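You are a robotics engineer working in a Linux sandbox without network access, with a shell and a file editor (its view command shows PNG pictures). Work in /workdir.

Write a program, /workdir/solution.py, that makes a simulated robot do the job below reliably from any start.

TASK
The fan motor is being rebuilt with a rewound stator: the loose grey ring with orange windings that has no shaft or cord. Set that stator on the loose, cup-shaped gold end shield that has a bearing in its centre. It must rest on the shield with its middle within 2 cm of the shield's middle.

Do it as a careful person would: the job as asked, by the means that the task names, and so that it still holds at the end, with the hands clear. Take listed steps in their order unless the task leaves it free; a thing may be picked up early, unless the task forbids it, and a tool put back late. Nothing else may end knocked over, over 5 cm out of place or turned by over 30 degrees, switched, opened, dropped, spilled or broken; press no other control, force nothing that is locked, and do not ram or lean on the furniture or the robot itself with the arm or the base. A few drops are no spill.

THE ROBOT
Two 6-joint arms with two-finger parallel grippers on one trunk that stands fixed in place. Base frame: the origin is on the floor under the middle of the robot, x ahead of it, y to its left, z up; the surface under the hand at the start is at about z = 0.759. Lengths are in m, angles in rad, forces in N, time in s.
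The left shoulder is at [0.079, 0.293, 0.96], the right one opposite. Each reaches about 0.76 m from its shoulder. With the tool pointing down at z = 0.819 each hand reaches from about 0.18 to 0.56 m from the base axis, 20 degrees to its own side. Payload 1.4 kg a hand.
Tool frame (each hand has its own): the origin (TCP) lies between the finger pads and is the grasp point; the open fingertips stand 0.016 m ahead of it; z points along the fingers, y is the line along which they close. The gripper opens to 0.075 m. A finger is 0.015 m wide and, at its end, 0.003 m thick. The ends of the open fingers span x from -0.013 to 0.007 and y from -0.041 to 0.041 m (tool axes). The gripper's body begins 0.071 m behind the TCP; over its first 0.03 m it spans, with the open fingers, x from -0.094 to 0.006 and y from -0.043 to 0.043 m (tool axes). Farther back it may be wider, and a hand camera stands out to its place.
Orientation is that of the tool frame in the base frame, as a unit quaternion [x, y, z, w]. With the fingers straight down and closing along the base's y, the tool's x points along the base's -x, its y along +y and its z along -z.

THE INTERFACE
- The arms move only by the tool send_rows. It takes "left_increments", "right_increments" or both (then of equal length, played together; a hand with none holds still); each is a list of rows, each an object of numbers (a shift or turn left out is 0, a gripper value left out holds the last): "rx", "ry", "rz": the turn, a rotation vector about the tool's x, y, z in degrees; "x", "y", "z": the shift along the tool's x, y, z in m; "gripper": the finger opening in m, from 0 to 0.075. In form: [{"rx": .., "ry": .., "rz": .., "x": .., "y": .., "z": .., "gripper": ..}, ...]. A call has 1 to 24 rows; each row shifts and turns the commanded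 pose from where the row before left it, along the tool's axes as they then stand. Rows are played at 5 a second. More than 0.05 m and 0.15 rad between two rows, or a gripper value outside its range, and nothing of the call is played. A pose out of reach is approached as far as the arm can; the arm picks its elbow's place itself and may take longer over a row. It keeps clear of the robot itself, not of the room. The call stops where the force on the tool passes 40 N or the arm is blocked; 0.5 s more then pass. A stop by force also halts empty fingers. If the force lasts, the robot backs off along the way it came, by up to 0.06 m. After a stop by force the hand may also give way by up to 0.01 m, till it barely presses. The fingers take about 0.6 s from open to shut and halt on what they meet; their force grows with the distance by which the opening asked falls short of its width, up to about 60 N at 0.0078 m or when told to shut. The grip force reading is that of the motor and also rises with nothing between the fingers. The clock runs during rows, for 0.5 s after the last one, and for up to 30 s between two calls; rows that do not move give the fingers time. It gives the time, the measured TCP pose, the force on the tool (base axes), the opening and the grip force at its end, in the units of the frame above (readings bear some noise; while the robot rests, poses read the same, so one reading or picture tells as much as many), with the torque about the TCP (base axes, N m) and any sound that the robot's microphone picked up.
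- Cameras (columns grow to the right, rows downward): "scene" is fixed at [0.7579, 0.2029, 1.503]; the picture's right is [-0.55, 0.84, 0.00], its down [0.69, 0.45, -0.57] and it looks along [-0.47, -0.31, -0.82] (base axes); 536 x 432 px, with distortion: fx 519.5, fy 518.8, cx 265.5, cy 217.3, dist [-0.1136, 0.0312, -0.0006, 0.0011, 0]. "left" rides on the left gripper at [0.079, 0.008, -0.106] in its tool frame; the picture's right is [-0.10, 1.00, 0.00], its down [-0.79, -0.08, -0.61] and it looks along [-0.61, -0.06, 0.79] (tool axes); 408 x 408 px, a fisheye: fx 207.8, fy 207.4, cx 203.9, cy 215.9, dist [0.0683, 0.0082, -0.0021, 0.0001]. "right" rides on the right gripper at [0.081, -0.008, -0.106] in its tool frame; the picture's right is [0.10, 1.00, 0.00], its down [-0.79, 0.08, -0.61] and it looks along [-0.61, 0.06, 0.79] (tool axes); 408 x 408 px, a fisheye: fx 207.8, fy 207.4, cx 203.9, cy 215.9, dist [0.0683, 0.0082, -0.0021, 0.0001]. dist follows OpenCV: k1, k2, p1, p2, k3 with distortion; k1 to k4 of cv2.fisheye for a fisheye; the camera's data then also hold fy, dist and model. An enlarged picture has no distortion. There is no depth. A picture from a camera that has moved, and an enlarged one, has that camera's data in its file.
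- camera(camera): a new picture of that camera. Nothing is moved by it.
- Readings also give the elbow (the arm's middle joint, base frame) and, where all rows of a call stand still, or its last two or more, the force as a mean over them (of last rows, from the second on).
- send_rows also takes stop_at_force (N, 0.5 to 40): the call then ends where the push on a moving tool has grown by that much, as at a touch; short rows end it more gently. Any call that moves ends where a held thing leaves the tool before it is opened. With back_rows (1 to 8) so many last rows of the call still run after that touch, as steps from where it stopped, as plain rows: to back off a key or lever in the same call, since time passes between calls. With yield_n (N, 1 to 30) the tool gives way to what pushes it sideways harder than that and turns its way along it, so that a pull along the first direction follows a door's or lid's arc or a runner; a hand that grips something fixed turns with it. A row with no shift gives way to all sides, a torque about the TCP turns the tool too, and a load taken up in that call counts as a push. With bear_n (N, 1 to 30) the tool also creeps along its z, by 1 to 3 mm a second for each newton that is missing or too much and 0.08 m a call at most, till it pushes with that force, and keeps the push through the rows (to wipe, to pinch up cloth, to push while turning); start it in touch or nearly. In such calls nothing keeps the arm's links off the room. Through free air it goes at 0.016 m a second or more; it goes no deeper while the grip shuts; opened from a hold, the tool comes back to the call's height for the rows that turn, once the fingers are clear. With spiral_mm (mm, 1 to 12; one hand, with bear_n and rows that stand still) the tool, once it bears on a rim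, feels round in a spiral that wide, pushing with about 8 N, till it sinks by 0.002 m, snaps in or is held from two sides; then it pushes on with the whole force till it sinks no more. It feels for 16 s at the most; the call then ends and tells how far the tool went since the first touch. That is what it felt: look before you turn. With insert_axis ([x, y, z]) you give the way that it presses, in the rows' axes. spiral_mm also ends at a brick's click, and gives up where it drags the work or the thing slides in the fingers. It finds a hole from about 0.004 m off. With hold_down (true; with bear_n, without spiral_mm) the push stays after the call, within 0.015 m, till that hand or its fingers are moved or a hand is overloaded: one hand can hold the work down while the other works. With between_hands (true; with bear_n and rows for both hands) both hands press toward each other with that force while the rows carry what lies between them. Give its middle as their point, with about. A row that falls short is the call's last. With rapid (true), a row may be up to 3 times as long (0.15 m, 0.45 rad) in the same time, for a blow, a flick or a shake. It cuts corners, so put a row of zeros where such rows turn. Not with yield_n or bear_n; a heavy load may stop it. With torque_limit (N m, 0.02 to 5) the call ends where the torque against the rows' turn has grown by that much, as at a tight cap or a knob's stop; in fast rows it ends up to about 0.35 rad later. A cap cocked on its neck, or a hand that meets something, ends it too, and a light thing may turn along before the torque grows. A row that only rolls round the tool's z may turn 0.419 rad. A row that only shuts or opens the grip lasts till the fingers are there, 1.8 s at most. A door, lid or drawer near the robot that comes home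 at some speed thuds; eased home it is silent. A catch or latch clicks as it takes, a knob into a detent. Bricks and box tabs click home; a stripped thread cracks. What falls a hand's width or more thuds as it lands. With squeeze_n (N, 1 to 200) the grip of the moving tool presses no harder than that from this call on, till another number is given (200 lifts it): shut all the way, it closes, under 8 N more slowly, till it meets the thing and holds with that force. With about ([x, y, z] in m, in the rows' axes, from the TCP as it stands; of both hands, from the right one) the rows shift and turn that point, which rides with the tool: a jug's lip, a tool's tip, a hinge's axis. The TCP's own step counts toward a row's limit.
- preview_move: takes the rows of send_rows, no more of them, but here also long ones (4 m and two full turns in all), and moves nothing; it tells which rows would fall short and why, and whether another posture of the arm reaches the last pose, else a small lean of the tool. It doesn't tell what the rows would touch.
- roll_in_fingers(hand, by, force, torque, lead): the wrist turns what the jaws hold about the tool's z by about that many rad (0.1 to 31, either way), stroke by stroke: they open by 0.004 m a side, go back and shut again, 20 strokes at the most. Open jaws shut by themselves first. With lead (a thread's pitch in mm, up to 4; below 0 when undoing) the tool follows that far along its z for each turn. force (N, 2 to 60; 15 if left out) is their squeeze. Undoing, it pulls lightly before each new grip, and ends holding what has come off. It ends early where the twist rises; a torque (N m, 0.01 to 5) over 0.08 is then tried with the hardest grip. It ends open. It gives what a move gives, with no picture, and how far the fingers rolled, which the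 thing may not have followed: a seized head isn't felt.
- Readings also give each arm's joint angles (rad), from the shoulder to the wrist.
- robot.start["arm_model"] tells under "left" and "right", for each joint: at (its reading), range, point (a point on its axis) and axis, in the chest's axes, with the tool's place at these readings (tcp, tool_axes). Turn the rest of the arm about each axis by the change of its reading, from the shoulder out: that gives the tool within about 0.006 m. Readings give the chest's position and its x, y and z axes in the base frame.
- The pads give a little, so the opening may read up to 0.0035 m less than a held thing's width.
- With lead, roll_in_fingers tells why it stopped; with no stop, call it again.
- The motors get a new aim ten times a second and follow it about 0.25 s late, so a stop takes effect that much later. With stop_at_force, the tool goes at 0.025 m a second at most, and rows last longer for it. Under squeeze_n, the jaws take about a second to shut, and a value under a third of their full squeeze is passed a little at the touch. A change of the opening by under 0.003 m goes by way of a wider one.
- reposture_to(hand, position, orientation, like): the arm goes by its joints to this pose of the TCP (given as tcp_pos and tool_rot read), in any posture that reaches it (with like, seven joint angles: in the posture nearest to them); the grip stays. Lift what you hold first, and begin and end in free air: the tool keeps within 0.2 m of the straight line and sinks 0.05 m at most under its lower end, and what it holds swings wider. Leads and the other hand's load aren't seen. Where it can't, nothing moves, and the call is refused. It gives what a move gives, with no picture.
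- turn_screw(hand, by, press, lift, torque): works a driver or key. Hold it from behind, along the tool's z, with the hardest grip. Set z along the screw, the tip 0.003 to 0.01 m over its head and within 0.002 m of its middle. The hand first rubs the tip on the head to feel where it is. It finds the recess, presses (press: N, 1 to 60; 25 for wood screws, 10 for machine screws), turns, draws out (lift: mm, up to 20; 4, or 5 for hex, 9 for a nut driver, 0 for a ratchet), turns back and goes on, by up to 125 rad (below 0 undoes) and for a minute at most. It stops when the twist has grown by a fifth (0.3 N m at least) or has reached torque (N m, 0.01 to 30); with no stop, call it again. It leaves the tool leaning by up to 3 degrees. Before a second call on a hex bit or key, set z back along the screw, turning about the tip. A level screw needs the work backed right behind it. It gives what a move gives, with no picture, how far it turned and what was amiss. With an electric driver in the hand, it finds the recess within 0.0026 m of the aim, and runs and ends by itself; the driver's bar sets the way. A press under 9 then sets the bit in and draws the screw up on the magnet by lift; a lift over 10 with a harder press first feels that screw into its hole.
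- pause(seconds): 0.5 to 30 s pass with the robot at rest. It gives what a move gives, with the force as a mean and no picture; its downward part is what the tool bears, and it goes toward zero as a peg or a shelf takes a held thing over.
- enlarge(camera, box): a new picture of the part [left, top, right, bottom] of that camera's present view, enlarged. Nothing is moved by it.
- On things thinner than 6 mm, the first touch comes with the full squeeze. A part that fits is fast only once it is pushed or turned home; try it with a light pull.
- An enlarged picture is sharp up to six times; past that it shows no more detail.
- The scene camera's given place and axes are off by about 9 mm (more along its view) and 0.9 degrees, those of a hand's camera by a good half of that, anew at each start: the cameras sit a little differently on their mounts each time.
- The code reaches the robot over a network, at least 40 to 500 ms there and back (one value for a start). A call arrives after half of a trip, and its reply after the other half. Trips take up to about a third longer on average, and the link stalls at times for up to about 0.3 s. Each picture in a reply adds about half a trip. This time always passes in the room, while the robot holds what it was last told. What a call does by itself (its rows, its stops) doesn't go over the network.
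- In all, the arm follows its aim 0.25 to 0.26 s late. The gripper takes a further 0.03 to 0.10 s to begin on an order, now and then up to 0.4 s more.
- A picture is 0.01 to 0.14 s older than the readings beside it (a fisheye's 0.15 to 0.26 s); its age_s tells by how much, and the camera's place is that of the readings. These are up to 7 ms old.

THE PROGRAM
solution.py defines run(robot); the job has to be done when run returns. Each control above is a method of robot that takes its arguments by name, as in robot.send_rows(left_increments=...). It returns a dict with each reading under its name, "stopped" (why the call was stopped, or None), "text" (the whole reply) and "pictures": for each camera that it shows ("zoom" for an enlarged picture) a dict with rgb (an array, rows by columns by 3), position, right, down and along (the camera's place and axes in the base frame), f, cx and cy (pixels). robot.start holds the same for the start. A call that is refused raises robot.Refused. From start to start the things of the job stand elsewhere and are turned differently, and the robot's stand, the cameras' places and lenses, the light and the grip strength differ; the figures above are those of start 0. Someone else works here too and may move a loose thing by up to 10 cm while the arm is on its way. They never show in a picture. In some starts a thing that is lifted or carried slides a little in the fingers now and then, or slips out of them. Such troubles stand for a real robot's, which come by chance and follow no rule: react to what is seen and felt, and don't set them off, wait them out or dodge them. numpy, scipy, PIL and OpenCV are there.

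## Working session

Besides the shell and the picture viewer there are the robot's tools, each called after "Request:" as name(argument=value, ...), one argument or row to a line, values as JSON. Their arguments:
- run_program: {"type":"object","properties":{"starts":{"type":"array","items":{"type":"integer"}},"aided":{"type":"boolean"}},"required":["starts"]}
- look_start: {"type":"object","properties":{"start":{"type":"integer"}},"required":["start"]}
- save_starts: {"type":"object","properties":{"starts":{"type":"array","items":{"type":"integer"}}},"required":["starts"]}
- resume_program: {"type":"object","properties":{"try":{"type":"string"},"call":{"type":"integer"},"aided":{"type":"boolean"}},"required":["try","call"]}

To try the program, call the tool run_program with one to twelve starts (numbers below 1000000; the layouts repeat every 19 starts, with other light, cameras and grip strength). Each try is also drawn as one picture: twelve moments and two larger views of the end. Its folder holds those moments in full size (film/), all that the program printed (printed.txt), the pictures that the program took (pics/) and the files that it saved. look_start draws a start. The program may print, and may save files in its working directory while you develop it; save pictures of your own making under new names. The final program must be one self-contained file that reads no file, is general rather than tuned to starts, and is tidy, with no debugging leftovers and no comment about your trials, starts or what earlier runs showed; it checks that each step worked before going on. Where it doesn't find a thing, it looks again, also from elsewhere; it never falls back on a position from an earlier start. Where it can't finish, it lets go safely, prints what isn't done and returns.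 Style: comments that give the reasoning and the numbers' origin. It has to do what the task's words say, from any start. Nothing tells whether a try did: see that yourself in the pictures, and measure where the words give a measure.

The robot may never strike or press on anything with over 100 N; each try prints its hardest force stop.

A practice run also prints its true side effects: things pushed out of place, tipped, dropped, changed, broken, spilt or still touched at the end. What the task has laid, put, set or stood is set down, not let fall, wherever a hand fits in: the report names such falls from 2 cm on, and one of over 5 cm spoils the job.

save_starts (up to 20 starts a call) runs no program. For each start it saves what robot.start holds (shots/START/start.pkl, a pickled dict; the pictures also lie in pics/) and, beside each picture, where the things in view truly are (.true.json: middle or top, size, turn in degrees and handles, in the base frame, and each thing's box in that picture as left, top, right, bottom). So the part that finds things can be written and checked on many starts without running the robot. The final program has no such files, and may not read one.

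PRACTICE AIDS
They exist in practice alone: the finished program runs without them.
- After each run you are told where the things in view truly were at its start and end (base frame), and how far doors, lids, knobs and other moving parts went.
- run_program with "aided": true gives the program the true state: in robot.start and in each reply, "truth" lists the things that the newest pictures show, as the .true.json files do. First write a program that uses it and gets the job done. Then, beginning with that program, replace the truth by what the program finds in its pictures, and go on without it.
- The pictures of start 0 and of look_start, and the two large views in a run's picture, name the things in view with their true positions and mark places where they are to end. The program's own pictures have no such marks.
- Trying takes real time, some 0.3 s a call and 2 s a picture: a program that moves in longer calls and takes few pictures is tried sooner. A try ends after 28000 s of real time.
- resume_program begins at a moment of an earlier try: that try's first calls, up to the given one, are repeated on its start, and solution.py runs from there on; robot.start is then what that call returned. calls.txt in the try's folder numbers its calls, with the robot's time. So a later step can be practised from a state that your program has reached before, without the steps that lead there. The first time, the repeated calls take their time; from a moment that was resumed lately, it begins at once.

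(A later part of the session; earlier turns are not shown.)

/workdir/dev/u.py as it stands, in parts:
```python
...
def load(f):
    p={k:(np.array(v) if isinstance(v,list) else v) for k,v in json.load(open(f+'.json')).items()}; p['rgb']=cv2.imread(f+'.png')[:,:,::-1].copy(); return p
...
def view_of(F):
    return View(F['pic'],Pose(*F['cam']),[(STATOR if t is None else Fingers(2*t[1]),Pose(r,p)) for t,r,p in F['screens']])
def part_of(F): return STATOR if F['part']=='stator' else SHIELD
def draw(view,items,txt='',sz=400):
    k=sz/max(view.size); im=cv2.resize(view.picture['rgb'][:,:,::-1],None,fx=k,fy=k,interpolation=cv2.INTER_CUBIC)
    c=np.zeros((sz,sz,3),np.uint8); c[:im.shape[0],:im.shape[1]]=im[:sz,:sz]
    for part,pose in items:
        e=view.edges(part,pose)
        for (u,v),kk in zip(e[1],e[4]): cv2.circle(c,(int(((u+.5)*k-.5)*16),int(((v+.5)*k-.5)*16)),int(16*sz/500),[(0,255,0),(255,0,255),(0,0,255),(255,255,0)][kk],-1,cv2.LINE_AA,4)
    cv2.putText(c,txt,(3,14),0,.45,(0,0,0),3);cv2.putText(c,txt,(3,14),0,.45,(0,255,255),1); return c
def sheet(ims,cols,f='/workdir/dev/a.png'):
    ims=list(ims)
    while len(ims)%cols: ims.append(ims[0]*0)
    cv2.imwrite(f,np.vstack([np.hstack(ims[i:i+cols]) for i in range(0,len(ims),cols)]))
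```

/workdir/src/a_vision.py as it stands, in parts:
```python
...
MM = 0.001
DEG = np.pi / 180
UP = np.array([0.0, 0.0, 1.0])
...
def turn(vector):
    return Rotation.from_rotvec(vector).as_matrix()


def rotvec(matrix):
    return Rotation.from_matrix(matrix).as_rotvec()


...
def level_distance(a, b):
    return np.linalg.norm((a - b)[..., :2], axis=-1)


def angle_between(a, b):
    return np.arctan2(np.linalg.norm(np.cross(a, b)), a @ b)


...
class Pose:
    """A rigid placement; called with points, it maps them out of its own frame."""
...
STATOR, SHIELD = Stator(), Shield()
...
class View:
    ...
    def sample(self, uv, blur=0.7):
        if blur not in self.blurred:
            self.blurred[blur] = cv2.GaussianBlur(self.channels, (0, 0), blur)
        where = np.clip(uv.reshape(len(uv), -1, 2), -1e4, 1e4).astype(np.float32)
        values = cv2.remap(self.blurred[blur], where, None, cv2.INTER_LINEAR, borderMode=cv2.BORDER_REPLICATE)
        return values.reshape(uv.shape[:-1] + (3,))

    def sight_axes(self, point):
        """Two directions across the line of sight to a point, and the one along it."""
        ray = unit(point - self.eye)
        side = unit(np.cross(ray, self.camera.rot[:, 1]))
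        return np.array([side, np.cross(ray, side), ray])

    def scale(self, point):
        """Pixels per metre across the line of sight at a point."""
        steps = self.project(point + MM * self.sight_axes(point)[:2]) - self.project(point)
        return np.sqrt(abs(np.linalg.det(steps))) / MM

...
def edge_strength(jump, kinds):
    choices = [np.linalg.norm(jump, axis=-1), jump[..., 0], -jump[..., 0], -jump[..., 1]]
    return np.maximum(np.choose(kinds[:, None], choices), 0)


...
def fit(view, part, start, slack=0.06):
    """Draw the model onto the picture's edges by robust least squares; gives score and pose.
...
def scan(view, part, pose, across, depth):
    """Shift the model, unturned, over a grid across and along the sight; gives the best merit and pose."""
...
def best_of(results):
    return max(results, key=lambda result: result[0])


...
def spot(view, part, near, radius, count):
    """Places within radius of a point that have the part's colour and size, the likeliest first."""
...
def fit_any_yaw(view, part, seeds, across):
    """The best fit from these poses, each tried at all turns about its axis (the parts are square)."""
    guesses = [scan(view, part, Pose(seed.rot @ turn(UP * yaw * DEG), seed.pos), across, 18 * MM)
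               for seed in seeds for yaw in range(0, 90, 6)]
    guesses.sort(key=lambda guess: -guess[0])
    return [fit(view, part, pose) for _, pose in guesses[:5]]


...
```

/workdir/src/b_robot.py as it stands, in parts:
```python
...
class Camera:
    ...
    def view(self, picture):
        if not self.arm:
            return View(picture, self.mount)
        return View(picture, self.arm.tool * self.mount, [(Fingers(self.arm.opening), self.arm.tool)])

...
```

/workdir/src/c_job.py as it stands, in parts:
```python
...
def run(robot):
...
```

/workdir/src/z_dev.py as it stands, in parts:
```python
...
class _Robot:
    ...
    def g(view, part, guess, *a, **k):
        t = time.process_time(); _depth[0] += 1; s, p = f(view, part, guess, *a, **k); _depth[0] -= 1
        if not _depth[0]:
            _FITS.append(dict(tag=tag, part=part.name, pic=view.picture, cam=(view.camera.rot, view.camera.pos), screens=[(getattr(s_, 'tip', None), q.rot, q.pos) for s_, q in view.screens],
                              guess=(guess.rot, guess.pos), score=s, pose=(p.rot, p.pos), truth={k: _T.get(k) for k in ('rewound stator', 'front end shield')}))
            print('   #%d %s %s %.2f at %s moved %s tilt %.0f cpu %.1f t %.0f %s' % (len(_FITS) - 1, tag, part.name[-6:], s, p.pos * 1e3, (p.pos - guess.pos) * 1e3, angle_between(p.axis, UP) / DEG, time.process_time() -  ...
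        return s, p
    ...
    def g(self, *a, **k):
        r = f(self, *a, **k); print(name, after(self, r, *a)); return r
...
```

View /workdir/dev/a.png

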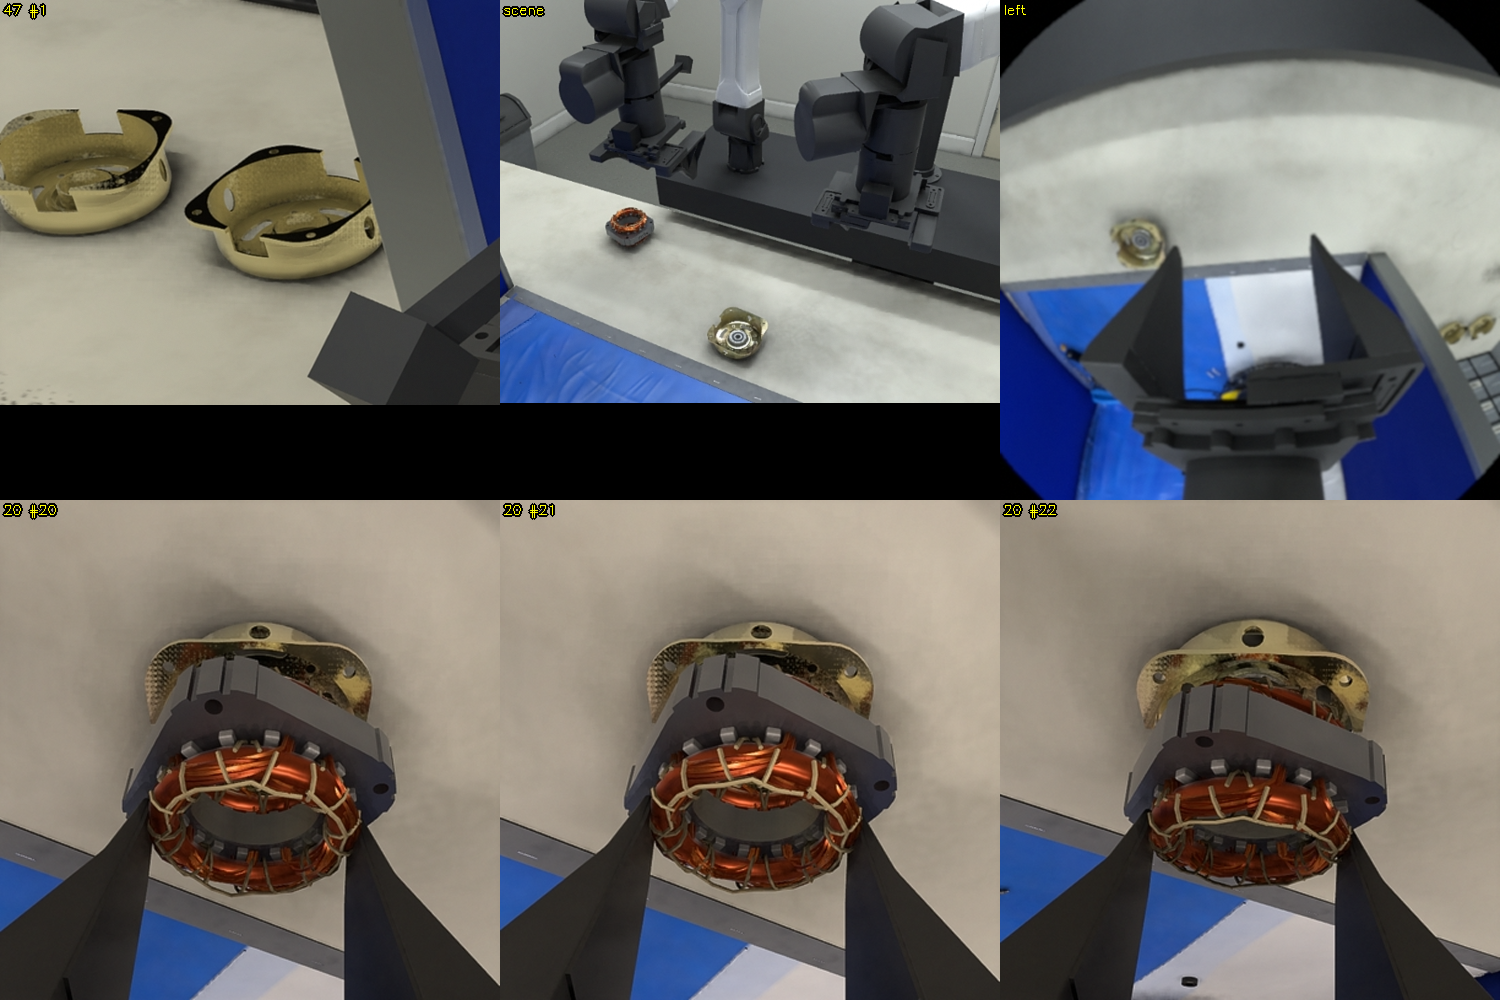

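```bash
cd /workdir; for s in 19 40 41 43 44 48 50; do echo == $s; grep -E "step_to|track stator" runs/016_start$s/log.txt | awk '/track stator/{t=$0; sub(/.* T /,"",t)} /step_to/{sub(/step_to /,""); print $0, " T", t}' | tr -s ' ' | cut -c1-140; done
```

```text
== 19
[-5. 0. 18.] -> [-3.1 -2.1 26.8] F [-5.2, -5.2, -3.5] elbow 0.89 T [451. 57. 834.] 7 [450. 59.]
[-3.1 0. 26.8] -> [-2.9 1.5 26.9] F [-5.0, -3.6, -3.6] elbow 0.79 T [450. 60. 834.] 9 [450. 59.]
[-5. 0. -2.] -> [-3.6 0.2 -1.4] F [4.6, 3.4, -2.4] elbow 0.91 T [450. 58. 805.] 9 [450. 59.]
[ 4. -0.1 -8.4] -> [ 1.3 -0.8 -8.9] F [-4.9, -4.2, -2.6] elbow 0.83 T [453. 62. 798.] 9 [451. 60.]
[ 0. 0. -20.] -> [ 5. -0.2 -16. ] F [4.5, 3.6, -2.5] elbow 1.31 T [453. 62. 791.] 2 [452. 61.]
== 40
[-5. 0. 18.] -> [-7.5 -1. 23.1] F [-2.5, -4.9, -3.7] elbow 1.25 T [356. 119. 830.] 8 [359. 123.]
[-5. 0. -2.] -> [-2.8 1.7 0.4] F [0.6, 0.2, -0.4] elbow 1.26 T [357. 124. 807.] 8 [359. 123.]
[ 4. -0.9 -6.6] -> [ 0.2 -1.1 -9.3] F [-4.4, -4.2, -3.1] elbow 1.20 T [360. 126. 797.] 10 [359. 123.]
[ 0. 0. -20.] -> [ 4.6 -0.2 -18.1] F [2.7, 4.3, -3.1] elbow 1.56 T [360. 125. 791.] 1 [359. 125.]
[ 0. 0. -24.1] -> [ 4.8 -0.5 -18.1] F [3.3, 3.4, -1.6] elbow 1.59 T [360. 125. 791.] 1 [360. 125.]
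[-5. 0. 18.] -> [-4.2 1.7 21.6] F [-3.9, 2.4, -3.2] elbow 1.93 T [355. 130. 829.] 8 [356. 128.]
[-4.2 0. 21.6] -> [-3.8 0.2 21.4] F [-4.0, 2.4, -3.3] elbow 1.92 T [355. 128. 829.] 8 [356. 128.]
[-5. 0. -2.] -> [-2.7 -1.5 -0.7] F [1.0, -0.1, -1.6] elbow 1.97 T [355. 127. 807.] 8 [356. 128.]
[ 4. 0.7 -7.7] -> [ 2.4 0.7 -4.6] F [-3.7, 1.1, -2.2] elbow 1.93 T [360. 124. 803.] 9 [357. 127.]
[ 3.4 0.7 -9.6] -> [ 3.9 0.8 -12. ] F [-0.7, -0.3, 0.2] elbow 1.95 T [361. 124. 796.] 8 [359. 125.]
[ 0. 0. -20.] -> [ 4.8 -0.2 -17. ] F [3.5, -1.9, -0.5] elbow 2.17 T [361. 124. 791.] 1 [360. 124.]
== 41
[-5. 0. 18.] -> [ 0.4 -2.7 23.7] F [-3.1, -4.9, -4.0] elbow 1.20 T [373. 152. 830.] 9 [369. 151.]
[-3. 0. 23.7] -> [-5.1 -0.6 18. ] F [3.4, 3.7, -3.4] elbow 1.22 T [369. 149. 824.] 10 [369. 151.]
[-5. 0. -2.] -> [-2.3 -0.4 5.1] F [-0.1, 0.0, -1.5] elbow 1.27 T [369. 151. 812.] 8 [369. 151.]
[-4. 0. 1.1] -> [-4. 1. -0.5] F [-0.6, -1.7, -1.9] elbow 1.29 T [367. 151. 807.] 8 [369. 151.]
[ 4. -0.5 -7.5] -> [ 0.7 -1.2 -8.4] F [-4.8, -5.4, -2.9] elbow 1.23 T [370. 155. 799.] 9 [369. 152.]
[ 0. 0. -20.] -> [ 9.6 0.3 -16. ] F [4.0, 5.5, -2.2] elbow 1.55 T [373. 158. 791.] 2 [373. 158.]
== 43
[-5. 0. 18.] -> [-9.7 -4. 22.6] F [-2.4, -2.9, -3.8] elbow 2.19 T [ 280. -115. 827.] 9 [ 282. -109.]
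[-7. 0. 22.6] -> [-6.5 -0.6 22.6] F [-1.0, -1.9, -2.9] elbow 2.17 T [ 280. -111. 827.] 9 [ 282. -109.]
[-5. 0. -2.] -> [-4.9 -0.2 -0.9] F [-0.6, -0.7, -1.0] elbow 2.21 T [ 282. -109. 804.] 9 [ 282. -109.]
[ 4. 0.1 -7.9] -> [ 0.3 0.1 -8.4] F [-3.5, -3.3, -2.0] elbow 2.18 T [ 286. -105. 796.] 10 [ 284. -107.]
[ 0. 0. -20.] -> [ 6.2 0.3 -12.2] F [0.4, 1.4, 3.8] elbow 2.41 T [ 287. -104. 790.] 0 [ 286. -105.]
[ 0. 0. -18.2] -> [ 5.8 0.3 -12.6] F [-2.3, -1.5, 9.7] elbow 2.43 T [ 287. -104. 790.] 0 [ 286. -105.]
== 44
[-5. 0. 18.] -> [-3.5 -2.9 17.7] F [-2.8, -1.5, -3.4] elbow 2.37 T [ 271. -205. 824.] 9 [ 270. -202.]
[-3.5 0. 17.7] -> [-3.9 0.2 18.5] F [-3.2, -1.4, -4.6] elbow 2.36 T [ 269. -202. 825.] 9 [ 270. -202.]
[-5. 0. -2.] -> [-3.9 0.6 -1.6] F [-0.9, 0.7, 0.0] elbow 2.40 T [ 269. -202. 805.] 9 [ 270. -202.]
[ 4. -0.3 -8.6] -> [ 0.8 -1.1 -9.5] F [-2.6, -1.1, -3.6] elbow 2.39 T [ 274. -202. 797.] 10 [ 271. -202.]
[ 0. 0. -20.] -> [ 5.1 0. -17.2] F [2.7, 2.1, -0.4] elbow 2.59 T [ 275. -202. 790.] 0 [ 274. -202.]
== 48
[-5. 0. 18.] -> [-7.3 -0.7 26.6] F [-5.6, -3.4, -3.7] elbow 1.10 T [454. -8. 834.] 8 [457. -5.]
[-5. 0. -2.] -> [-4.6 1.7 -0.8] F [-5.3, -2.6, -3.3] elbow 1.08 T [455. -4. 806.] 9 [457. -5.]
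[ 4. -0.8 -7.8] -> [ 1. 0.3 -8.8] F [-6.3, -4.2, -3.0] elbow 1.03 T [461. -2. 798.] 10 [458. -4.]
[ 0. 0. -20.] -> [ 5.2 -0.3 -17. ] F [4.0, 4.1, -1.6] elbow 1.42 T [461. -2. 790.] 1 [460. -2.]
== 50
[-5. 0. 18.] -> [-5.5 -0.1 17.7] F [-0.3, -1.1, -5.6] elbow 1.91 T [388. 34. 824.] 10 [390. 36.]
[-5. 0. -2.] -> [-4.4 0.6 3.1] F [-1.2, 0.5, -1.2] elbow 1.94 T [389. 35. 811.] 9 [390. 36.]
[-4.4 0. -0.9] -> [-4.3 0. 0.4] F [-1.9, -0.8, -1.2] elbow 1.94 T [389. 34. 808.] 9 [390. 36.]
[ 4. -0. -6.6] -> [ 2.3 -0.4 -9.4] F [-3.9, -3.6, -2.2] elbow 1.91 T [394. 39. 798.] 9 [392. 37.]
[ 0. 0. -20.] -> [ 6.4 1.6 -15.5] F [3.2, 3.0, -3.6] elbow 2.13 T [396. 40. 791.] 1 [396. 40.]
```

```bash
cd /workdir; cut -c1-150 runs/016_start20/log.txt | sed -n 71,95p; grep -n -B3 -A8 "not where it was" runs/016_start40/log.txt | cut -c1-150; grep -h "track stator\|locate stator" runs/016_start50/log.txt | cut -c1-110 | tail -22 | head -12
```

```text
   #44 track stator 0.62 at [ 286.6 -262.5  801.7] moved [ 0.8 -1.2  0.5] tilt 13 cpu 0.1 t 251 T [ 287. -265.  800.] 12 [ 283. -266.]
   #45 track stator 0.61 at [ 286.4 -262.7  801.3] moved [-0.2 -0.2 -0.4] tilt 13 cpu 0.1 t 254 T [ 287. -265.  800.] 12 [ 283. -266.]
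   #46 track stator 0.59 at [ 286.5 -262.8  801.2] moved [0.2 0.  0.1] tilt 13 cpu 0.1 t 257 T [ 287. -265.  800.] 12 [ 283. -266.]
see_held off [-0.6  0.2 -0.2] turned 0.2 opening 63.1
   #47 track stator 0.59 at [ 285.3 -263.   822.1] moved [-0.   0.   0.1] tilt 13 cpu 0.1 t 261 T [ 285. -266.  820.] 13 [ 281. -267.]
see_held off [-0.6  0.2 -0.3] turned 0.2 opening 63.1
   #48 track stator 0.59 at [ 285.5 -263.   822.1] moved [ 0. -0. -0.] tilt 13 cpu 0.1 t 262 T [ 285. -266.  820.] 13 [ 281. -267.]
see_held off [-0.6  0.2 -0.3] turned 0.2 opening 63.1
   #49 locate shield 0.04 at [ 291.2 -206.5  799.9] moved [-18.8 -42.5  15. ] tilt 1 cpu 2.1 t 264 T [ 285. -266.  820.] 13 [ 281. -267.]
   #50 locate shield 0.24 at [ 290.5 -250.6  796.9] moved [-16.5  -1.6  13.9] tilt 2 cpu 1.5 t 264 T [ 286. -266.  821.] 13 [ 282. -267.]
   #51 locate shield 0.17 at [ 146.1 -119.3  788.4] moved [-16.9 -14.3   5.4] tilt 2 cpu 1.7 t 264 T [ 286. -266.  821.] 12 [ 282. -267.]
   #52 locate shield 0.15 at [182.1 134.9 805.3] moved [ 16.1 -15.1  22.3] tilt 1 cpu 1.4 t 264 T [ 286. -266.  821.] 12 [ 282. -267.]
   #53 locate shield 0.14 at [176.  113.3 798.8] moved [ 7.  17.3 15.8] tilt 0 cpu 1.8 t 264 T [ 286. -266.  821.] 12 [ 282. -267.]
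   #54 track stator 0.58 at [ 286.3 -262.8  822.7] moved [ 0. -0.  0.] tilt 13 cpu 0.1 t 276 T [ 286. -266.  821.] 12 [ 267. -270.]
see_held off [-0.6  0.2 -0.3] turned 0.1 opening 63.1
   #55 locate shield 0.04 at [ 269.  -184.9  802.1] moved [-41.  -20.9  17.2] tilt 0 cpu 2.0 t 278 T [ 286. -266.  821.] 12 [ 267. -270.]
   #56 locate shield 0.51 at [ 266.9 -267.1  785.6] moved [16.9 -3.1  2.6] tilt 1 cpu 0.3 t 282 T [ 287. -266.  821.] 12 [ 267. -270.]
   #57 track stator 0.59 at [ 286.9 -262.7  823.1] moved [ 0.  0. -0.] tilt 12 cpu 0.1 t 284 T [ 287. -266.  821.] 12 [ 267. -270.]
see_held off [-0.6  0.2 -0.2] turned 0.1 opening 63.1
   #58 locate shield 0.67 at [ 266.7 -267.   785.9] moved [-0.2  0.1  0.2] tilt 1 cpu 0.4 t 286 T [ 287. -266.  821.] 12 [ 267. -270.]
head_for 9
   #59 track stator 0.55 at [ 268.5 -266.9  828.7] moved [-0. -0.  0.] tilt 8 cpu 0.1 t 291 T [ 267. -268.  826.] 9 [ 267. -270.]
see_held off [-0.6  0.2 -0.2] turned 0.1 opening 63.1
   #60 track shield 0.60 at [ 269.1 -269.3  785.7] moved [ 1.9 -1.7 -0.1] tilt 1 cpu 0.1 t 291 T [ 267. -268.  826.] 9 [ 267. -270.]
step_to [-5.  0. 18.] -> [-3.6  2.1 20.3] F [2.4, 0.9, -3.1] elbow 2.47
59-step_to [  0.    0.  -24.1] -> [  4.8  -0.5 -18.1] F [3.3, 3.4, -1.6] elbow 1.59
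60-enter True
61-   #38 track stator 0.45 at [371.5 116.4 785.5] moved [ 1.5 -1.5 -1.8] tilt 0 cpu 4.5 t 236 T [361. 125. 790.] 0 [360. 125.]
62:Setback: the stator is not where it was let go.
63-   #39 locate stator 0.46 at [371.3 116.2 784.8] moved [-1.7 -0.8  2.8] tilt 0 cpu 4.5 t 247 T [361. 125. 790.] 0 [360. 125.]
64-choose_posture left lean 20 yaw -31
65-calibrate [  83.    10.7 -107.8] score 0.74
66-   #40 locate stator 0.52 at [359.5 118.3 789. ] moved [-11.7   2.2   4.2] tilt 2 cpu 0.6 t 262 T [361. 125. 790.] 0 [360. 125.]
67-   #41 track stator 0.51 at [360.  120.8 789.4] moved [0.4 2.4 0.4] tilt 2 cpu 0.1 t 267 T [361. 125. 790.] 0 [360. 125.]
68-   #42 track stator 0.52 at [361.1 120.8 789.2] moved [ 1.2  0.  -0.2] tilt 2 cpu 0.1 t 271 T [361. 125. 790.] 0 [360. 125.]
69-   #43 track stator 0.53 at [361.3 121.2 788.6] moved [ 0.2  0.5 -0.5] tilt 2 cpu 0.1 t 276 T [361. 125. 790.] 0 [360. 125.]
70-   #44 track stator 0.53 at [361.5 121.6 788.8] moved [-0.4  0.1 -0.3] tilt 2 cpu 0.1 t 280 T [361. 125. 790.] 0 [360. 125.]
   #65 locate stator 0.60 at [604.7 -45.7 768.5] moved [ -5.3  -9.7 -13.5] tilt 0 cpu 0.6 t 281 T [620. -37. 7
   #66 locate stator 0.37 at [628.4 -30.6 784.9] moved [23.7 15.1 16.4] tilt 1 cpu 2.8 t 289 T [620. -37. 782.
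   #67 locate stator 0.38 at [628.2 -30.6 785.1] moved [-2.8 -0.6  3.1] tilt 1 cpu 3.6 t 293 T [620. -37. 782.
   #68 locate stator 0.59 at [604.7 -45.7 768.4] moved [ -5.3  -9.7 -13.6] tilt 0 cpu 0.6 t 293 T [620. -37. 7
   #69 locate stator 0.39 at [628.4 -30.7 784. ] moved [23.7 15.  15.6] tilt 1 cpu 4.0 t 301 T [620. -37. 782.
   #70 locate stator 0.48 at [626.9 -33.1 787. ] moved [-1.1 -3.1  5. ] tilt 3 cpu 4.2 t 307 T [620. -37. 782.
   #71 locate stator 0.38 at [628.3 -30.3 784.7] moved [-2.7 -0.3  2.7] tilt 1 cpu 4.0 t 315 T [620. -37. 782.
   #72 locate stator 0.60 at [604.7 -45.7 768.5] moved [ -5.3  -9.7 -13.5] tilt 0 cpu 0.6 t 315 T [620. -37. 7
   #74 locate stator 0.37 at [628.1 -29.3 783.7] moved [23.4 16.4 15.3] tilt 1 cpu 3.6 t 324 T [620. -37. 782.
   #75 locate stator 0.45 at [626.3 -31.4 787. ] moved [-4.7 -1.4  5. ] tilt 2 cpu 4.2 t 330 T [620. -37. 782.
   #76 locate stator 0.48 at [626.3 -31.5 789.3] moved [ 0.  -0.   2.4] tilt 3 cpu 4.1 t 338 T [620. -37. 782.
   #77 track stator 0.55 at [619.5 -27.1 788.8] moved [-1.3  0.6 -0.3] tilt 0 cpu 0.1 t 348 T [620. -37. 782.]
```

```bash
cd /workdir/dev; nproc; cat > mkset.py <<'EOF'
# builds dev/set.pkl: distinct logged views with the right pose (if the part is in view) and wrong fits
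from u import *
from multiprocessing import Pool
cv2.setNumThreads(1)
def sym(a,b):
    d=min(np.linalg.norm(rotvec(a.rot@turn(UP*k*np.pi/2)@b.rot.T)) for k in range(4)); return np.linalg.norm(a.pos-b.pos),d
def work(F):
    v=view_of(F); part=part_of(F); T=F['truth']['rewound stator' if part is STATOR else 'front end shield']
    c=np.array(T['centre'])+(0 if part is STATOR else .012)*UP
    got=Pose(*F['pose']); guess=Pose(*F['guess']); rng=np.random.default_rng(0)
    fits=[(F['score'],got),fit(v,part,guess)]
    near=level_distance(guess.pos,c)<.06
    if near:
        for dz in (-.012,0,.012):
            fits+=fit_any_yaw(v,part,[Pose(np.eye(3) if T['tilt']<3 else guess.rot,p) for _,p in spot(v,part,c+dz*UP,.03,1)] or [guess],7.5*MM)
    ok=[f for f in fits if near and level_distance(f[1].pos,c)<.028 and abs(f[1].pos[2]-c[2])<.02 and abs(angle_between(f[1].axis,UP)/DEG-T['tilt'])<6.5]
    right=best_of(ok)[1] if ok else None
    base=right or got
    for _ in range(10):
        p=Pose(turn(rng.normal(size=3)*[.15,.15,0])@base.rot@turn(UP*rng.uniform(0,1.57)),base.pos+v.sight_axes(base.pos).T@(rng.normal(size=3)*[.006,.006,.025]))
        fits.append(fit(v,part,scan(v,part,p,7.5*MM,12*MM)[1]))
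    wrong=[p for s,p in fits if s>0 and (right is None or sym(p,right)[0]>.007 or sym(p,right)[1]>.17)]
    return dict(F,right=right and (right.rot,right.pos),wrong=[(p.rot,p.pos) for p in wrong])
if __name__=='__main__':
    S=[]
    for f in sorted(glob.glob('../runs/*/fits.pkl')):
        seen=[]
        for i,F in enumerate(pickle.load(open(f,'rb'))):
            key=np.r_[F['cam'][1],F['guess'][1],F['part']=='stator']
            if any(abs(key-k).max()<.022 for k in seen) or not F['truth']['rewound stator']: continue
            seen.append(key); S.append(dict(F,id='%s:%d'%(f.split('/')[2],i)))
    print(len(S))
    with Pool() as p: S=p.map(work,S,1)
    pickle.dump(S,open('set.pkl','wb'))
    for n in ('stator','end shield'): print(n,sum(F['part']==n and F['right'] is not None for F in S),sum(F['part']==n and F['right'] is None for F in S))
EOF
export OMP_NUM_THREADS=1 OPENBLAS_NUM_THREADS=1; time python3 mkset.py
```

```text
2
259
stator 169 21
end shield 62 7
real	4m33.846s
user	8m55.482s
sys	0m0.885s
```

```bash
cd /workdir/dev; cat > e33.py <<'EOF'
from u import *
cv2.setNumThreads(1)
S=pickle.load(open('set.pkl','rb'))
def profile(view,part,pose):
    edges=view.edges(part,pose); _,uv,along,normal,kinds,w=edges; scale=view.scale(pose.pos)
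    if len(uv)<30: return None
    step=max(.5,.15*MM*scale); count=int(np.ceil(3.5*MM*scale/step))+3; off=np.arange(-count,count+1)*step
    line=uv[:,None]+off[None,:,None]*normal[:,None]
    values=sum(view.sample(line+k*.5*MM*scale*along[:,None]) for k in(-1,0,1))/3
    st=edge_strength(values[:,4:]-values[:,:-4],kinds)/values[...,0].mean(1,keepdims=True)
    return st,off[2:-2],max(.4*MM*scale,.7),w,kinds
def feats(view,part,pose):
    pr=profile(view,part,pose)
    if pr is None: return None
    st,off,px,w,kinds=pr
    b,h,a=st[:,:-2],st[:,1:-1],st[:,2:]; off=off[1:-1]; pk=((h>=b)&(h>a))*np.exp(-.5*(off/px)**2)
    f={}
    f['old']=np.average((pk*h/(h+.12)).max(1),weights=w)
    f['k.05']=np.average((pk*h/(h+.05)).max(1),weights=w)
    mean=st.mean(1,keepdims=True); med=np.median(st,1,keepdims=True)
    f['mean1']=np.average((pk*h/(h+mean+.01)).max(1),weights=w)
    f['mean2']=np.average((pk*h/(h+2*mean+.01)).max(1),weights=w)
    f['med3']=np.average((pk*h/(h+3*med+.02)).max(1),weights=w)
    f['max']=np.average((pk*h/(st.max(1,keepdims=True)+.02)).max(1),weights=w)
    # averaged profile peak
    nrm=st/(mean+.01); avg=np.average(nrm,axis=0,weights=w)[1:-1]; f['prof']=avg[abs(off)<=px].mean()/avg[abs(off)>2.5*px].mean()
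    f['n']=len(w)
    return f
if __name__=='__main__':
  for name in ('stator','end shield'):
    R=[];W=[]
    for F in S:
        if F['part']!=name: continue
        v=view_of(F); part=part_of(F)
        if F['right'] is not None:
            f=feats(v,part,Pose(*F['right']))
            if f: R.append((F['id'],f))
        for k,p in enumerate(F['wrong']):
            f=feats(v,part,Pose(*p))
            if f: W.append((F['id'],f))
    print(name,len(R),len(W))
    for k in R[0][1]:
        r=np.array([f[k] for _,f in R]); w=np.array([f[k] for _,f in W])
        print('%6s'%k,'right',np.round(np.percentile(r,[0,2,5,10,50]),2).tolist(),'wrong',np.round(np.percentile(w,[50,90,99,99.7,100]),2).tolist(),'right below w99.5: %d'%(r<np.percentile(w,99.5)).sum())
    for k in ('med3',):
        print([(i[9:],round(f[k],2)) for i,f in sorted(R,key=lambda x:x[1][k])[:12]]); print([(i[9:],round(f[k],2),f['n']) for i,f in sorted(W,key=lambda x:-x[1][k])[:12]])
EOF
export OMP_NUM_THREADS=1 OPENBLAS_NUM_THREADS=1; time python3 e33.py | sed 's/np.float[0-9]*//g'
```

```text
stator 169 3547
   old right [0.15, 0.27, 0.35, 0.44, 0.57] wrong [0.25, 0.31, 0.39, 0.49, 0.57] right below w99.5: 17
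  k.05 right [0.22, 0.34, 0.43, 0.54, 0.68] wrong [0.31, 0.38, 0.47, 0.59, 0.66] right below w99.5: 15
 mean1 right [0.25, 0.3, 0.4, 0.48, 0.61] wrong [0.27, 0.32, 0.41, 0.51, 0.59] right below w99.5: 15
 mean2 right [0.19, 0.24, 0.32, 0.39, 0.51] wrong [0.2, 0.25, 0.33, 0.42, 0.5] right below w99.5: 17
  med3 right [0.18, 0.24, 0.34, 0.4, 0.56] wrong [0.2, 0.26, 0.36, 0.44, 0.55] right below w99.5: 17
   max right [0.26, 0.29, 0.43, 0.55, 0.68] wrong [0.27, 0.34, 0.44, 0.59, 0.68] right below w99.5: 15
  prof right [1.58, 1.81, 2.89, 3.44, 5.28] wrong [1.43, 1.9, 3.18, 4.01, 5.25] right below w99.5: 25
     n right [155.0, 159.0, 161.0, 175.0, 206.0] wrong [214.0, 273.0, 319.0, 330.0, 332.0] right below w99.5: 169
[('40:11', (0.18)), ('40:1', (0.19)), ('47:6', (0.19)), ('40:13', (0.22)), ('20:0', (0.28)), ('20:0', (0.28)), ('50:2', (0.33)), ('46:4', (0.33)), ('20:32', (0.34)), ('20:23', (0.34)), ('50:3', (0.35)), ('20:22', (0.35))]
[('20:0', (0.55), 226), ('20:0', (0.55), 226), ('40:1', (0.51), 213), ('40:1', (0.5), 213), ('40:1', (0.5), 208), ('20:0', (0.48), 223), ('20:0', (0.48), 223), ('40:13', (0.45), 227), ('40:13', (0.45), 227), ('40:13', (0.45), 228), ('40:13', (0.44), 227), ('40:11', (0.43), 231)]
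end shield 62 1317
   old right [0.24, 0.45, 0.51, 0.54, 0.64] wrong [0.25, 0.41, 0.48, 0.49, 0.58] right below w99.5: 2
  k.05 right [0.31, 0.54, 0.62, 0.67, 0.75] wrong [0.33, 0.49, 0.57, 0.58, 0.65] right below w99.5: 2
 mean1 right [0.3, 0.44, 0.52, 0.53, 0.64] wrong [0.28, 0.42, 0.5, 0.53, 0.53] right below w99.5: 3
 mean2 right [0.24, 0.35, 0.41, 0.42, 0.53] wrong [0.22, 0.34, 0.42, 0.43, 0.45] right below w99.5: 7
  med3 right [0.25, 0.34, 0.39, 0.44, 0.6] wrong [0.22, 0.39, 0.46, 0.48, 0.52] right below w99.5: 12
   max right [0.3, 0.52, 0.59, 0.63, 0.74] wrong [0.29, 0.44, 0.52, 0.55, 0.64] right below w99.5: 2
  prof right [1.94, 2.56, 2.63, 3.01, 5.11] wrong [1.49, 3.18, 4.03, 4.35, 5.02] right below w99.5: 23
     n right [35.0, 55.22, 64.25, 74.2, 258.0] wrong [250.0, 285.0, 300.0, 300.0, 301.0] right below w99.5: 60
[('20:50', (0.25)), ('42:12', (0.33)), ('48:12', (0.37)), ('19:14', (0.39)), ('41:17', (0.42)), ('40:47', (0.44)), ('19:9', (0.44)), ('35:21', (0.45)), ('19:8', (0.46)), ('19:15', (0.46)), ('35:15', (0.47)), ('40:49', (0.47))]
[('26:10', (0.52), 284), ('26:6', (0.52), 284), ('35:11', (0.5), 202), ('41:1', (0.48), 263), ('41:1', (0.48), 263), ('43:1', (0.48), 256), ('43:1', (0.47), 256), ('46:6', (0.47), 284), ('46:6', (0.47), 284), ('35:9', (0.47), 248), ('46:6', (0.47), 284), ('20:45', (0.47), 31)]
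real	0m16.518s
user	0m15.658s
sys	0m0.433s
```

```bash
cd /workdir/dev; cut -c1-135 ../runs/016_start40/log.txt | head -36; cat > e34.py <<'EOF'
from e33 import *
ims=[]
for id_ in sys.argv[1:]:
    F=[F for F in S if F['id'].endswith(id_)][-1]; v=view_of(F); part=part_of(F)
    W=[(feats(v,part,Pose(*p)),Pose(*p)) for p in F['wrong']]; f,p=max([w for w in W if w[0]],key=lambda w:w[0]['max'])
    ims.append(draw(v,[(part,p)],'%s wrong %.2f %.2f'%(id_,f['old'],f['max']),370))
sheet(ims,4)
EOF
python3 e34.py 40:1 40:11 40:13 20:0 26:10 35:11 41:1 46:6
```

```text
   #0 locate stator 0.41 at [615.6 -98.2 765.2] moved [ -6.4  -2.2 -16.8] tilt 1 cpu 3.7 t 0 T [ 625. -107.  782.] 0 [359. 123.]
   #1 locate stator 0.42 at [602.3 -91.5 760.7] moved [ 22.3   4.5 -21.3] tilt 13 cpu 3.5 t 8 T [ 625. -107.  782.] 0 [359. 123.]
   #2 locate stator 0.36 at [537.  587.1 781.7] moved [ 8.  14.1 -0.3] tilt 19 cpu 3.5 t 13 T [ 625. -107.  782.] 0 [359. 123.]
   #3 locate stator 0.38 at [607.  495.2 775.2] moved [12.  15.2 -6.8] tilt 18 cpu 2.8 t 19 T [ 625. -107.  782.] 0 [359. 123.]
   #4 locate stator 0.28 at [629.6 513.7 767.6] moved [ -1.4  -5.3 -14.4] tilt 1 cpu 3.2 t 24 T [ 625. -107.  782.] 0 [359. 123.]
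   #5 locate stator 0.41 at [615.6 -98.2 765.4] moved [ -6.4  -2.2 -16.6] tilt 1 cpu 4.5 t 31 T [ 625. -107.  782.] 0 [359. 123.]
   #6 locate stator 0.27 at [362.  128.3 776.9] moved [-17.    2.3  -5.1] tilt 3 cpu 4.7 t 31 T [ 625. -107.  782.] 0 [359. 123.]
   #7 locate stator 0.22 at [128.7 492.3 773.8] moved [ 4.7 15.3 -8.2] tilt 0 cpu 4.1 t 31 T [ 625. -107.  782.] 0 [359. 123.]
   #8 locate stator 0.25 at [197.1  35.9 786.7] moved [-10.9  -0.1   4.7] tilt 1 cpu 4.5 t 31 T [ 625. -107.  782.] 0 [359. 123.]
   #9 locate stator 0.38 at [596.8 -99.7 760.8] moved [ 22.8   2.3 -21.2] tilt 17 cpu 4.7 t 56 T [ 625. -107.  782.] 0 [359. 123.]
   #10 locate stator 0.35 at [614.5 480.2 769.3] moved [  7.5   9.2 -12.7] tilt 18 cpu 3.9 t 63 T [ 625. -107.  782.] 0 [359. 123.]
   #11 locate stator 0.36 at [593.6 -94.7 760.9] moved [ 19.6  -1.7 -21.1] tilt 15 cpu 4.3 t 73 T [ 625. -107.  782.] 0 [359. 123.]
   #12 locate stator 0.28 at [324.1 117.5 763.4] moved [ 14.1  30.5 -18.6] tilt 2 cpu 3.9 t 79 T [ 625. -107.  782.] 0 [359. 123.]
   #13 locate stator 0.37 at [609.9 -93.2 755.1] moved [ 23.9  11.8 -26.9] tilt 16 cpu 3.8 t 90 T [ 625. -107.  782.] 0 [359. 123.]
   #14 locate stator 0.43 at [590.5 452.8 782.1] moved [7.5 8.8 0.1] tilt 20 cpu 2.9 t 96 T [ 625. -107.  782.] 0 [359. 123.]
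   #15 locate stator 0.44 at [ 621.7 -118.2  789. ] moved [-3.3  7.8  7. ] tilt 1 cpu 3.5 t 106 T [ 625. -107.  782.] 0 [359. 123.]
   #16 locate stator 0.33 at [544.9 556.8 789.6] moved [  9.9 -16.2   7.6] tilt 2 cpu 3.9 t 112 T [ 625. -107.  782.] 0 [359. 123.]
   #17 locate stator 0.25 at [580.1 -85.4 795.5] moved [-2.9  4.6 13.5] tilt 17 cpu 3.5 t 117 T [ 625. -107.  782.] 0 [359. 123.]
   #18 locate stator 0.55 at [ 617.3 -126.8  788.1] moved [-1.7  5.2  6.1] tilt 2 cpu 0.5 t 127 T [ 625. -107.  782.] 0 [359. 123.]
   #19 locate shield 0.67 at [351.4 129.7 771.6] moved [ -3.6   3.7 -11.4] tilt 0 cpu 0.3 t 127 T [ 625. -107.  782.] 0 [359. 123.]
choose_posture right lean 36 yaw 17
calibrate [  78.1   -9.4 -103.8] score 0.76
   #20 locate stator 0.45 at [ 622.4 -117.6  771.6] moved [  5.1   9.2 -16.5] tilt 4 cpu 4.3 t 141 T [ 625. -107.  782.] 0 [359. 123.]
   #21 locate stator 0.41 at [615.6 -98.2 765.2] moved [ -6.4  -2.2 -16.8] tilt 1 cpu 4.0 t 141 T [ 625. -107.  782.] 0 [359. 123.]
   #22 locate stator 0.47 at [ 621.8 -117.6  772. ] moved [  8.8   5.4 -10. ] tilt 4 cpu 3.8 t 154 T [ 625. -107.  782.] 0 [359. 123.]
choose_posture right lean 36 yaw 18
calibrate [  77.8   -9.3 -103.6] score 0.69
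   #23 locate stator 0.48 at [ 623.7 -114.   773.5] moved [1.8 3.6 1.5] tilt 4 cpu 3.0 t 163 T [ 625. -107.  782.] 0 [359. 123.]
   #24 track stator 0.55 at [ 630.1 -109.4  775.1] moved [-0.5 -0.1  0.6] tilt 0 cpu 0.2 t 171 T [ 625. -107.  782.] 0 [359. 123.]
   #25 track stator 0.57 at [ 629.8 -109.6  774.6] moved [-0.3 -0.6 -0.5] tilt 0 cpu 0.1 t 176 T [ 625. -107.  782.] 0 [359. 123.]
   #26 track stator 0.58 at [ 630.3 -110.   774.9] moved [-1.  -1.  -0.3] tilt 0 cpu 0.1 t 180 T [ 626. -108.  782.] 0 [359. 123.]
see_held off [ 1.9 -0.3 -1.5] turned 0.7 opening 61.8
   #27 track stator 0.61 at [ 631.1 -108.4  812.5] moved [0.2 0.  0.1] tilt 1 cpu 0.1 t 186 T [ 625. -106.  818.] 0 [359. 123.]
see_held off [ 1.9 -0.3 -1.5] turned 0.5 opening 61.8
head_for 31
   #28 track stator 0.63 at [532.  -19.5 813.6] moved [ 0.1  0.1 -0.1] tilt 0 cpu 0.1 t 192 T [526. -16. 819.] 0 [359. 123.]
```

View /workdir/dev/a.png

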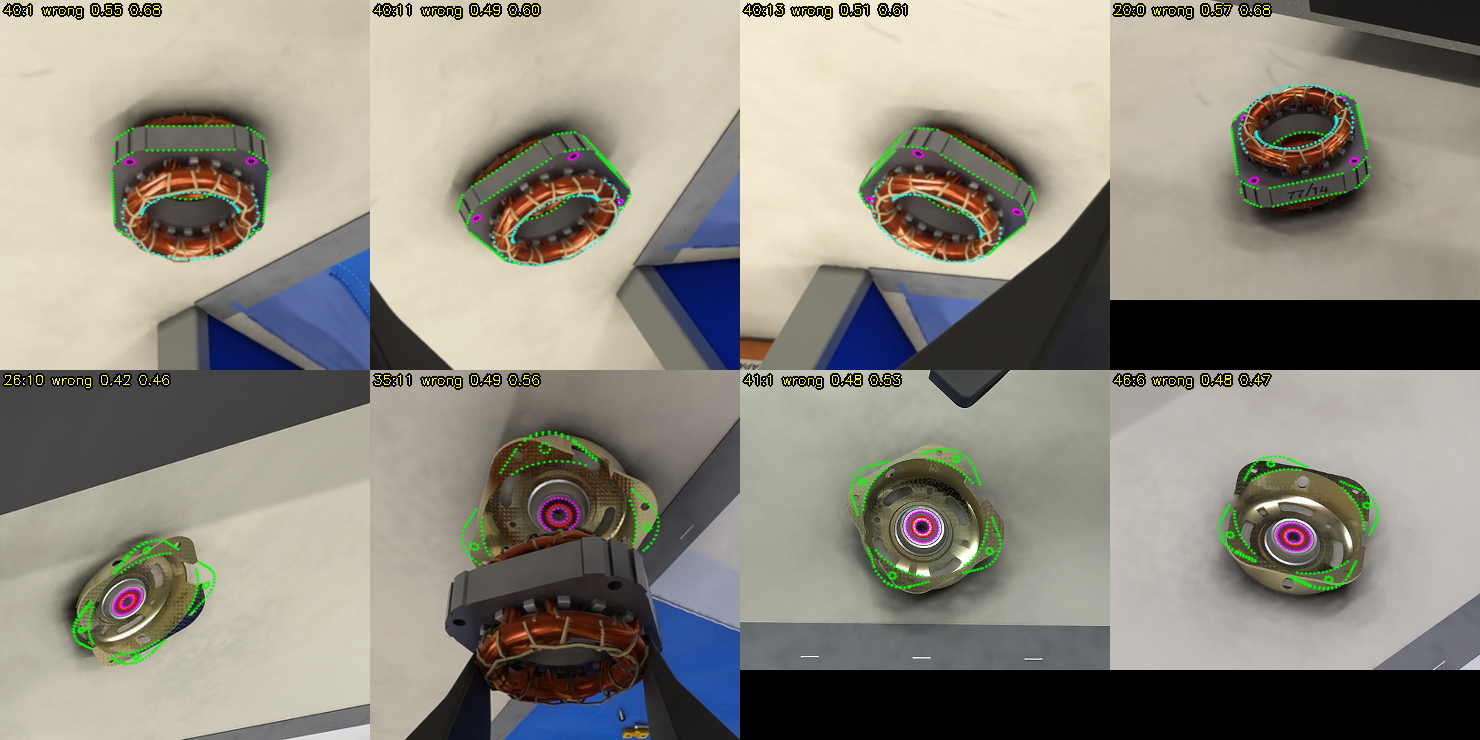

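```bash
cd /workdir/dev; cat > e35.py <<'EOF'
from e33 import *
# relabel: the right pose is the best by 'max' among right+wrong that is plausible by truth
def sym(a,b):
    d=min(np.linalg.norm(rotvec(a.rot@turn(UP*k*np.pi/2)@b.rot.T)) for k in range(4)); return np.linalg.norm(a.pos-b.pos),d
for F in S:
    v=view_of(F); part=part_of(F); T=F['truth']['rewound stator' if part is STATOR else 'front end shield']; c=np.array(T['centre'])+(0 if part is STATOR else .012)*UP
    C=[Pose(*p) for p in F['wrong']+([F['right']] if F['right'] is not None else [])]
    C=[(feats(v,part,p),p) for p in C]; C=[(f['max'],p) for f,p in C if f]
    ok=[(s,p) for s,p in C if level_distance(p.pos,c)<.035 and abs(p.pos[2]-c[2])<.03 and abs(angle_between(p.axis,UP)/DEG-T['tilt'])<7]
    r=best_of(ok)[1] if ok else None
    F['right']=r and (r.rot,r.pos); F['wrong']=[(p.rot,p.pos) for s,p in C if r is None or sym(p,r)[0]>.007 or sym(p,r)[1]>.17]
pickle.dump(S,open('set.pkl','wb'))
for name in ('stator','end shield'):
    E=[]
    for F in S:
        if F['part']!=name or F['right'] is None or F['tag']!='locate': continue
        v=view_of(F); part=part_of(F); r=Pose(*F['right']); g=Pose(*F['guess'])
        sp=spot(v,part,g.pos,.04,1)
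        if sp: E.append((v.sight_axes(r.pos)@(sp[0][1]-r.pos)*1e3,F['id'],feats(v,part,r)['max']))
    A=abs(np.array([e[0] for e in E])); print(name,len(E),np.percentile(A,[50,90,100],axis=0).T)
    for e in sorted(E,key=lambda e:-abs(e[0][:2]).max())[:8]: print('  ',e[1],e[0],round(e[2],2))
import cProfile
F=S[5]; v=view_of(F); cProfile.run("fit_any_yaw(v,STATOR,[Pose(*F['guess'])],15*MM)",'/tmp/p'); import pstats; pstats.Stats('/tmp/p').sort_stats('tottime').print_stats(6)
EOF
export OMP_NUM_THREADS=1 OPENBLAS_NUM_THREADS=1; python3 e35.py | grep -v '^$' | cut -c1-140;  python3 e33.py | sed 's/np.float[0-9]*//g' | grep -v "mean\|prof\|med3"
```

```text
stator 59 [[ 0.6  1.8 10.5]
 [ 1.1  3.4 24.5]
 [ 9.9 32.3 42.8]]
   016_start40:17 [-10.5  24.5 -36.1] 0.61
   016_start20:24 [-10.3   8.3  -5.3] 0.27
   016_start20:26 [-0.6  6.9 -4.8] 0.26
   016_start20:38 [-0.6 -6.4 16.5] 0.44
   016_start20:32 [-1.7 -4.8  9.9] 0.41
   016_start50:2 [-3.2  3.5 19.4] 0.5
   016_start20:43 [ 0.5 -3.4 15.4] 0.65
   016_start20:35 [-2.5 -3.  17.5] 0.51
end shield 37 [[ 2.   8.8 19.7]
 [ 5.8 13.5 26.3]
 [ 8.8 16.8 34.4]]
   016_start20:50 [ 19.7 -26.3  -5.7] 0.3
   016_start20:56 [ 6.8 21.  -6.5] 0.59
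   012_start20:9 [-17.2  13.4   8.9] 0.77
   012_start19:1 [ -1.5 -13.6  16.8] 0.75
   016_start19:2 [ -1.5 -13.6  16.8] 0.75
   016_start40:47 [ 0.5 12.9 -9. ] 0.65
   016_start42:25 [ 1.5 12.  14.9] 0.77
   016_start42:15 [ -8.2 -11.7 -16.3] 0.66
Tue Dec 22 19:19:53 2026    /tmp/p
         122715 function calls in 0.673 seconds
   Ordered by: internal time
   List reduced from 185 to 6 due to restriction <6>
   ncalls  tottime  percall  cumtime  percall filename:lineno(function)
     1990    0.095    0.000    0.095    0.000 {method 'reduce' of 'numpy.ufunc' objects}
      165    0.071    0.000    0.071    0.000 {remap}
      675    0.069    0.000    0.069    0.000 <string>:79(local)
       15    0.056    0.004    0.489    0.033 <string>:362(scan)
      495    0.054    0.000    0.150    0.000 <string>:244(project)
       45    0.047    0.001    0.140    0.003 <string>:374(<genexpr>)
stator 171 3525
   old right [0.15, 0.33, 0.38, 0.44, 0.57] wrong [0.25, 0.31, 0.38, 0.42, 0.48] right below w99.5: 12
  k.05 right [0.22, 0.41, 0.46, 0.55, 0.68] wrong [0.31, 0.38, 0.45, 0.5, 0.56] right below w99.5: 12
   max right [0.26, 0.4, 0.44, 0.57, 0.68] wrong [0.27, 0.34, 0.42, 0.47, 0.53] right below w99.5: 10
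     n right [155.0, 159.0, 161.0, 175.0, 207.0] wrong [214.0, 273.6, 319.0, 330.0, 332.0] right below w99.5: 171
[('20:26', (0.18)), ('47:6', (0.19)), ('20:24', (0.21)), ('50:2', (0.33)), ('46:4', (0.33)), ('20:32', (0.34)), ('20:23', (0.34)), ('50:3', (0.35)), ('20:22', (0.35)), ('26:4', (0.36)), ('20:35', (0.36)), ('20:38', (0.37))]
[('26:0', (0.43), 265), ('26:0', (0.42), 265), ('35:7', (0.42), 176), ('20:0', (0.42), 191), ('20:0', (0.42), 191), ('35:4', (0.4), 176), ('41:0', (0.4), 276), ('46:0', (0.39), 286), ('20:40', (0.39), 191), ('40:28', (0.38), 180), ('44:0', (0.38), 248), ('41:8', (0.38), 165)]
end shield 62 1317
   old right [0.24, 0.45, 0.51, 0.54, 0.64] wrong [0.25, 0.41, 0.48, 0.49, 0.58] right below w99.5: 2
  k.05 right [0.31, 0.54, 0.62, 0.67, 0.75] wrong [0.33, 0.49, 0.57, 0.58, 0.65] right below w99.5: 2
   max right [0.3, 0.52, 0.59, 0.63, 0.74] wrong [0.29, 0.44, 0.52, 0.55, 0.64] right below w99.5: 2
     n right [35.0, 55.22, 64.25, 74.2, 258.0] wrong [250.0, 285.0, 300.0, 300.0, 301.0] right below w99.5: 60
[('20:50', (0.25)), ('42:12', (0.33)), ('48:12', (0.37)), ('19:14', (0.39)), ('41:17', (0.42)), ('40:47', (0.44)), ('19:9', (0.44)), ('35:21', (0.45)), ('19:8', (0.46)), ('19:15', (0.46)), ('35:15', (0.47)), ('40:49', (0.47))]
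[('26:10', (0.52), 284), ('26:6', (0.52), 284), ('35:11', (0.5), 202), ('41:1', (0.48), 263), ('41:1', (0.48), 263), ('43:1', (0.48), 256), ('43:1', (0.47), 256), ('46:6', (0.47), 284), ('46:6', (0.47), 284), ('35:9', (0.47), 248), ('46:6', (0.47), 284), ('20:45', (0.47), 31)]
```

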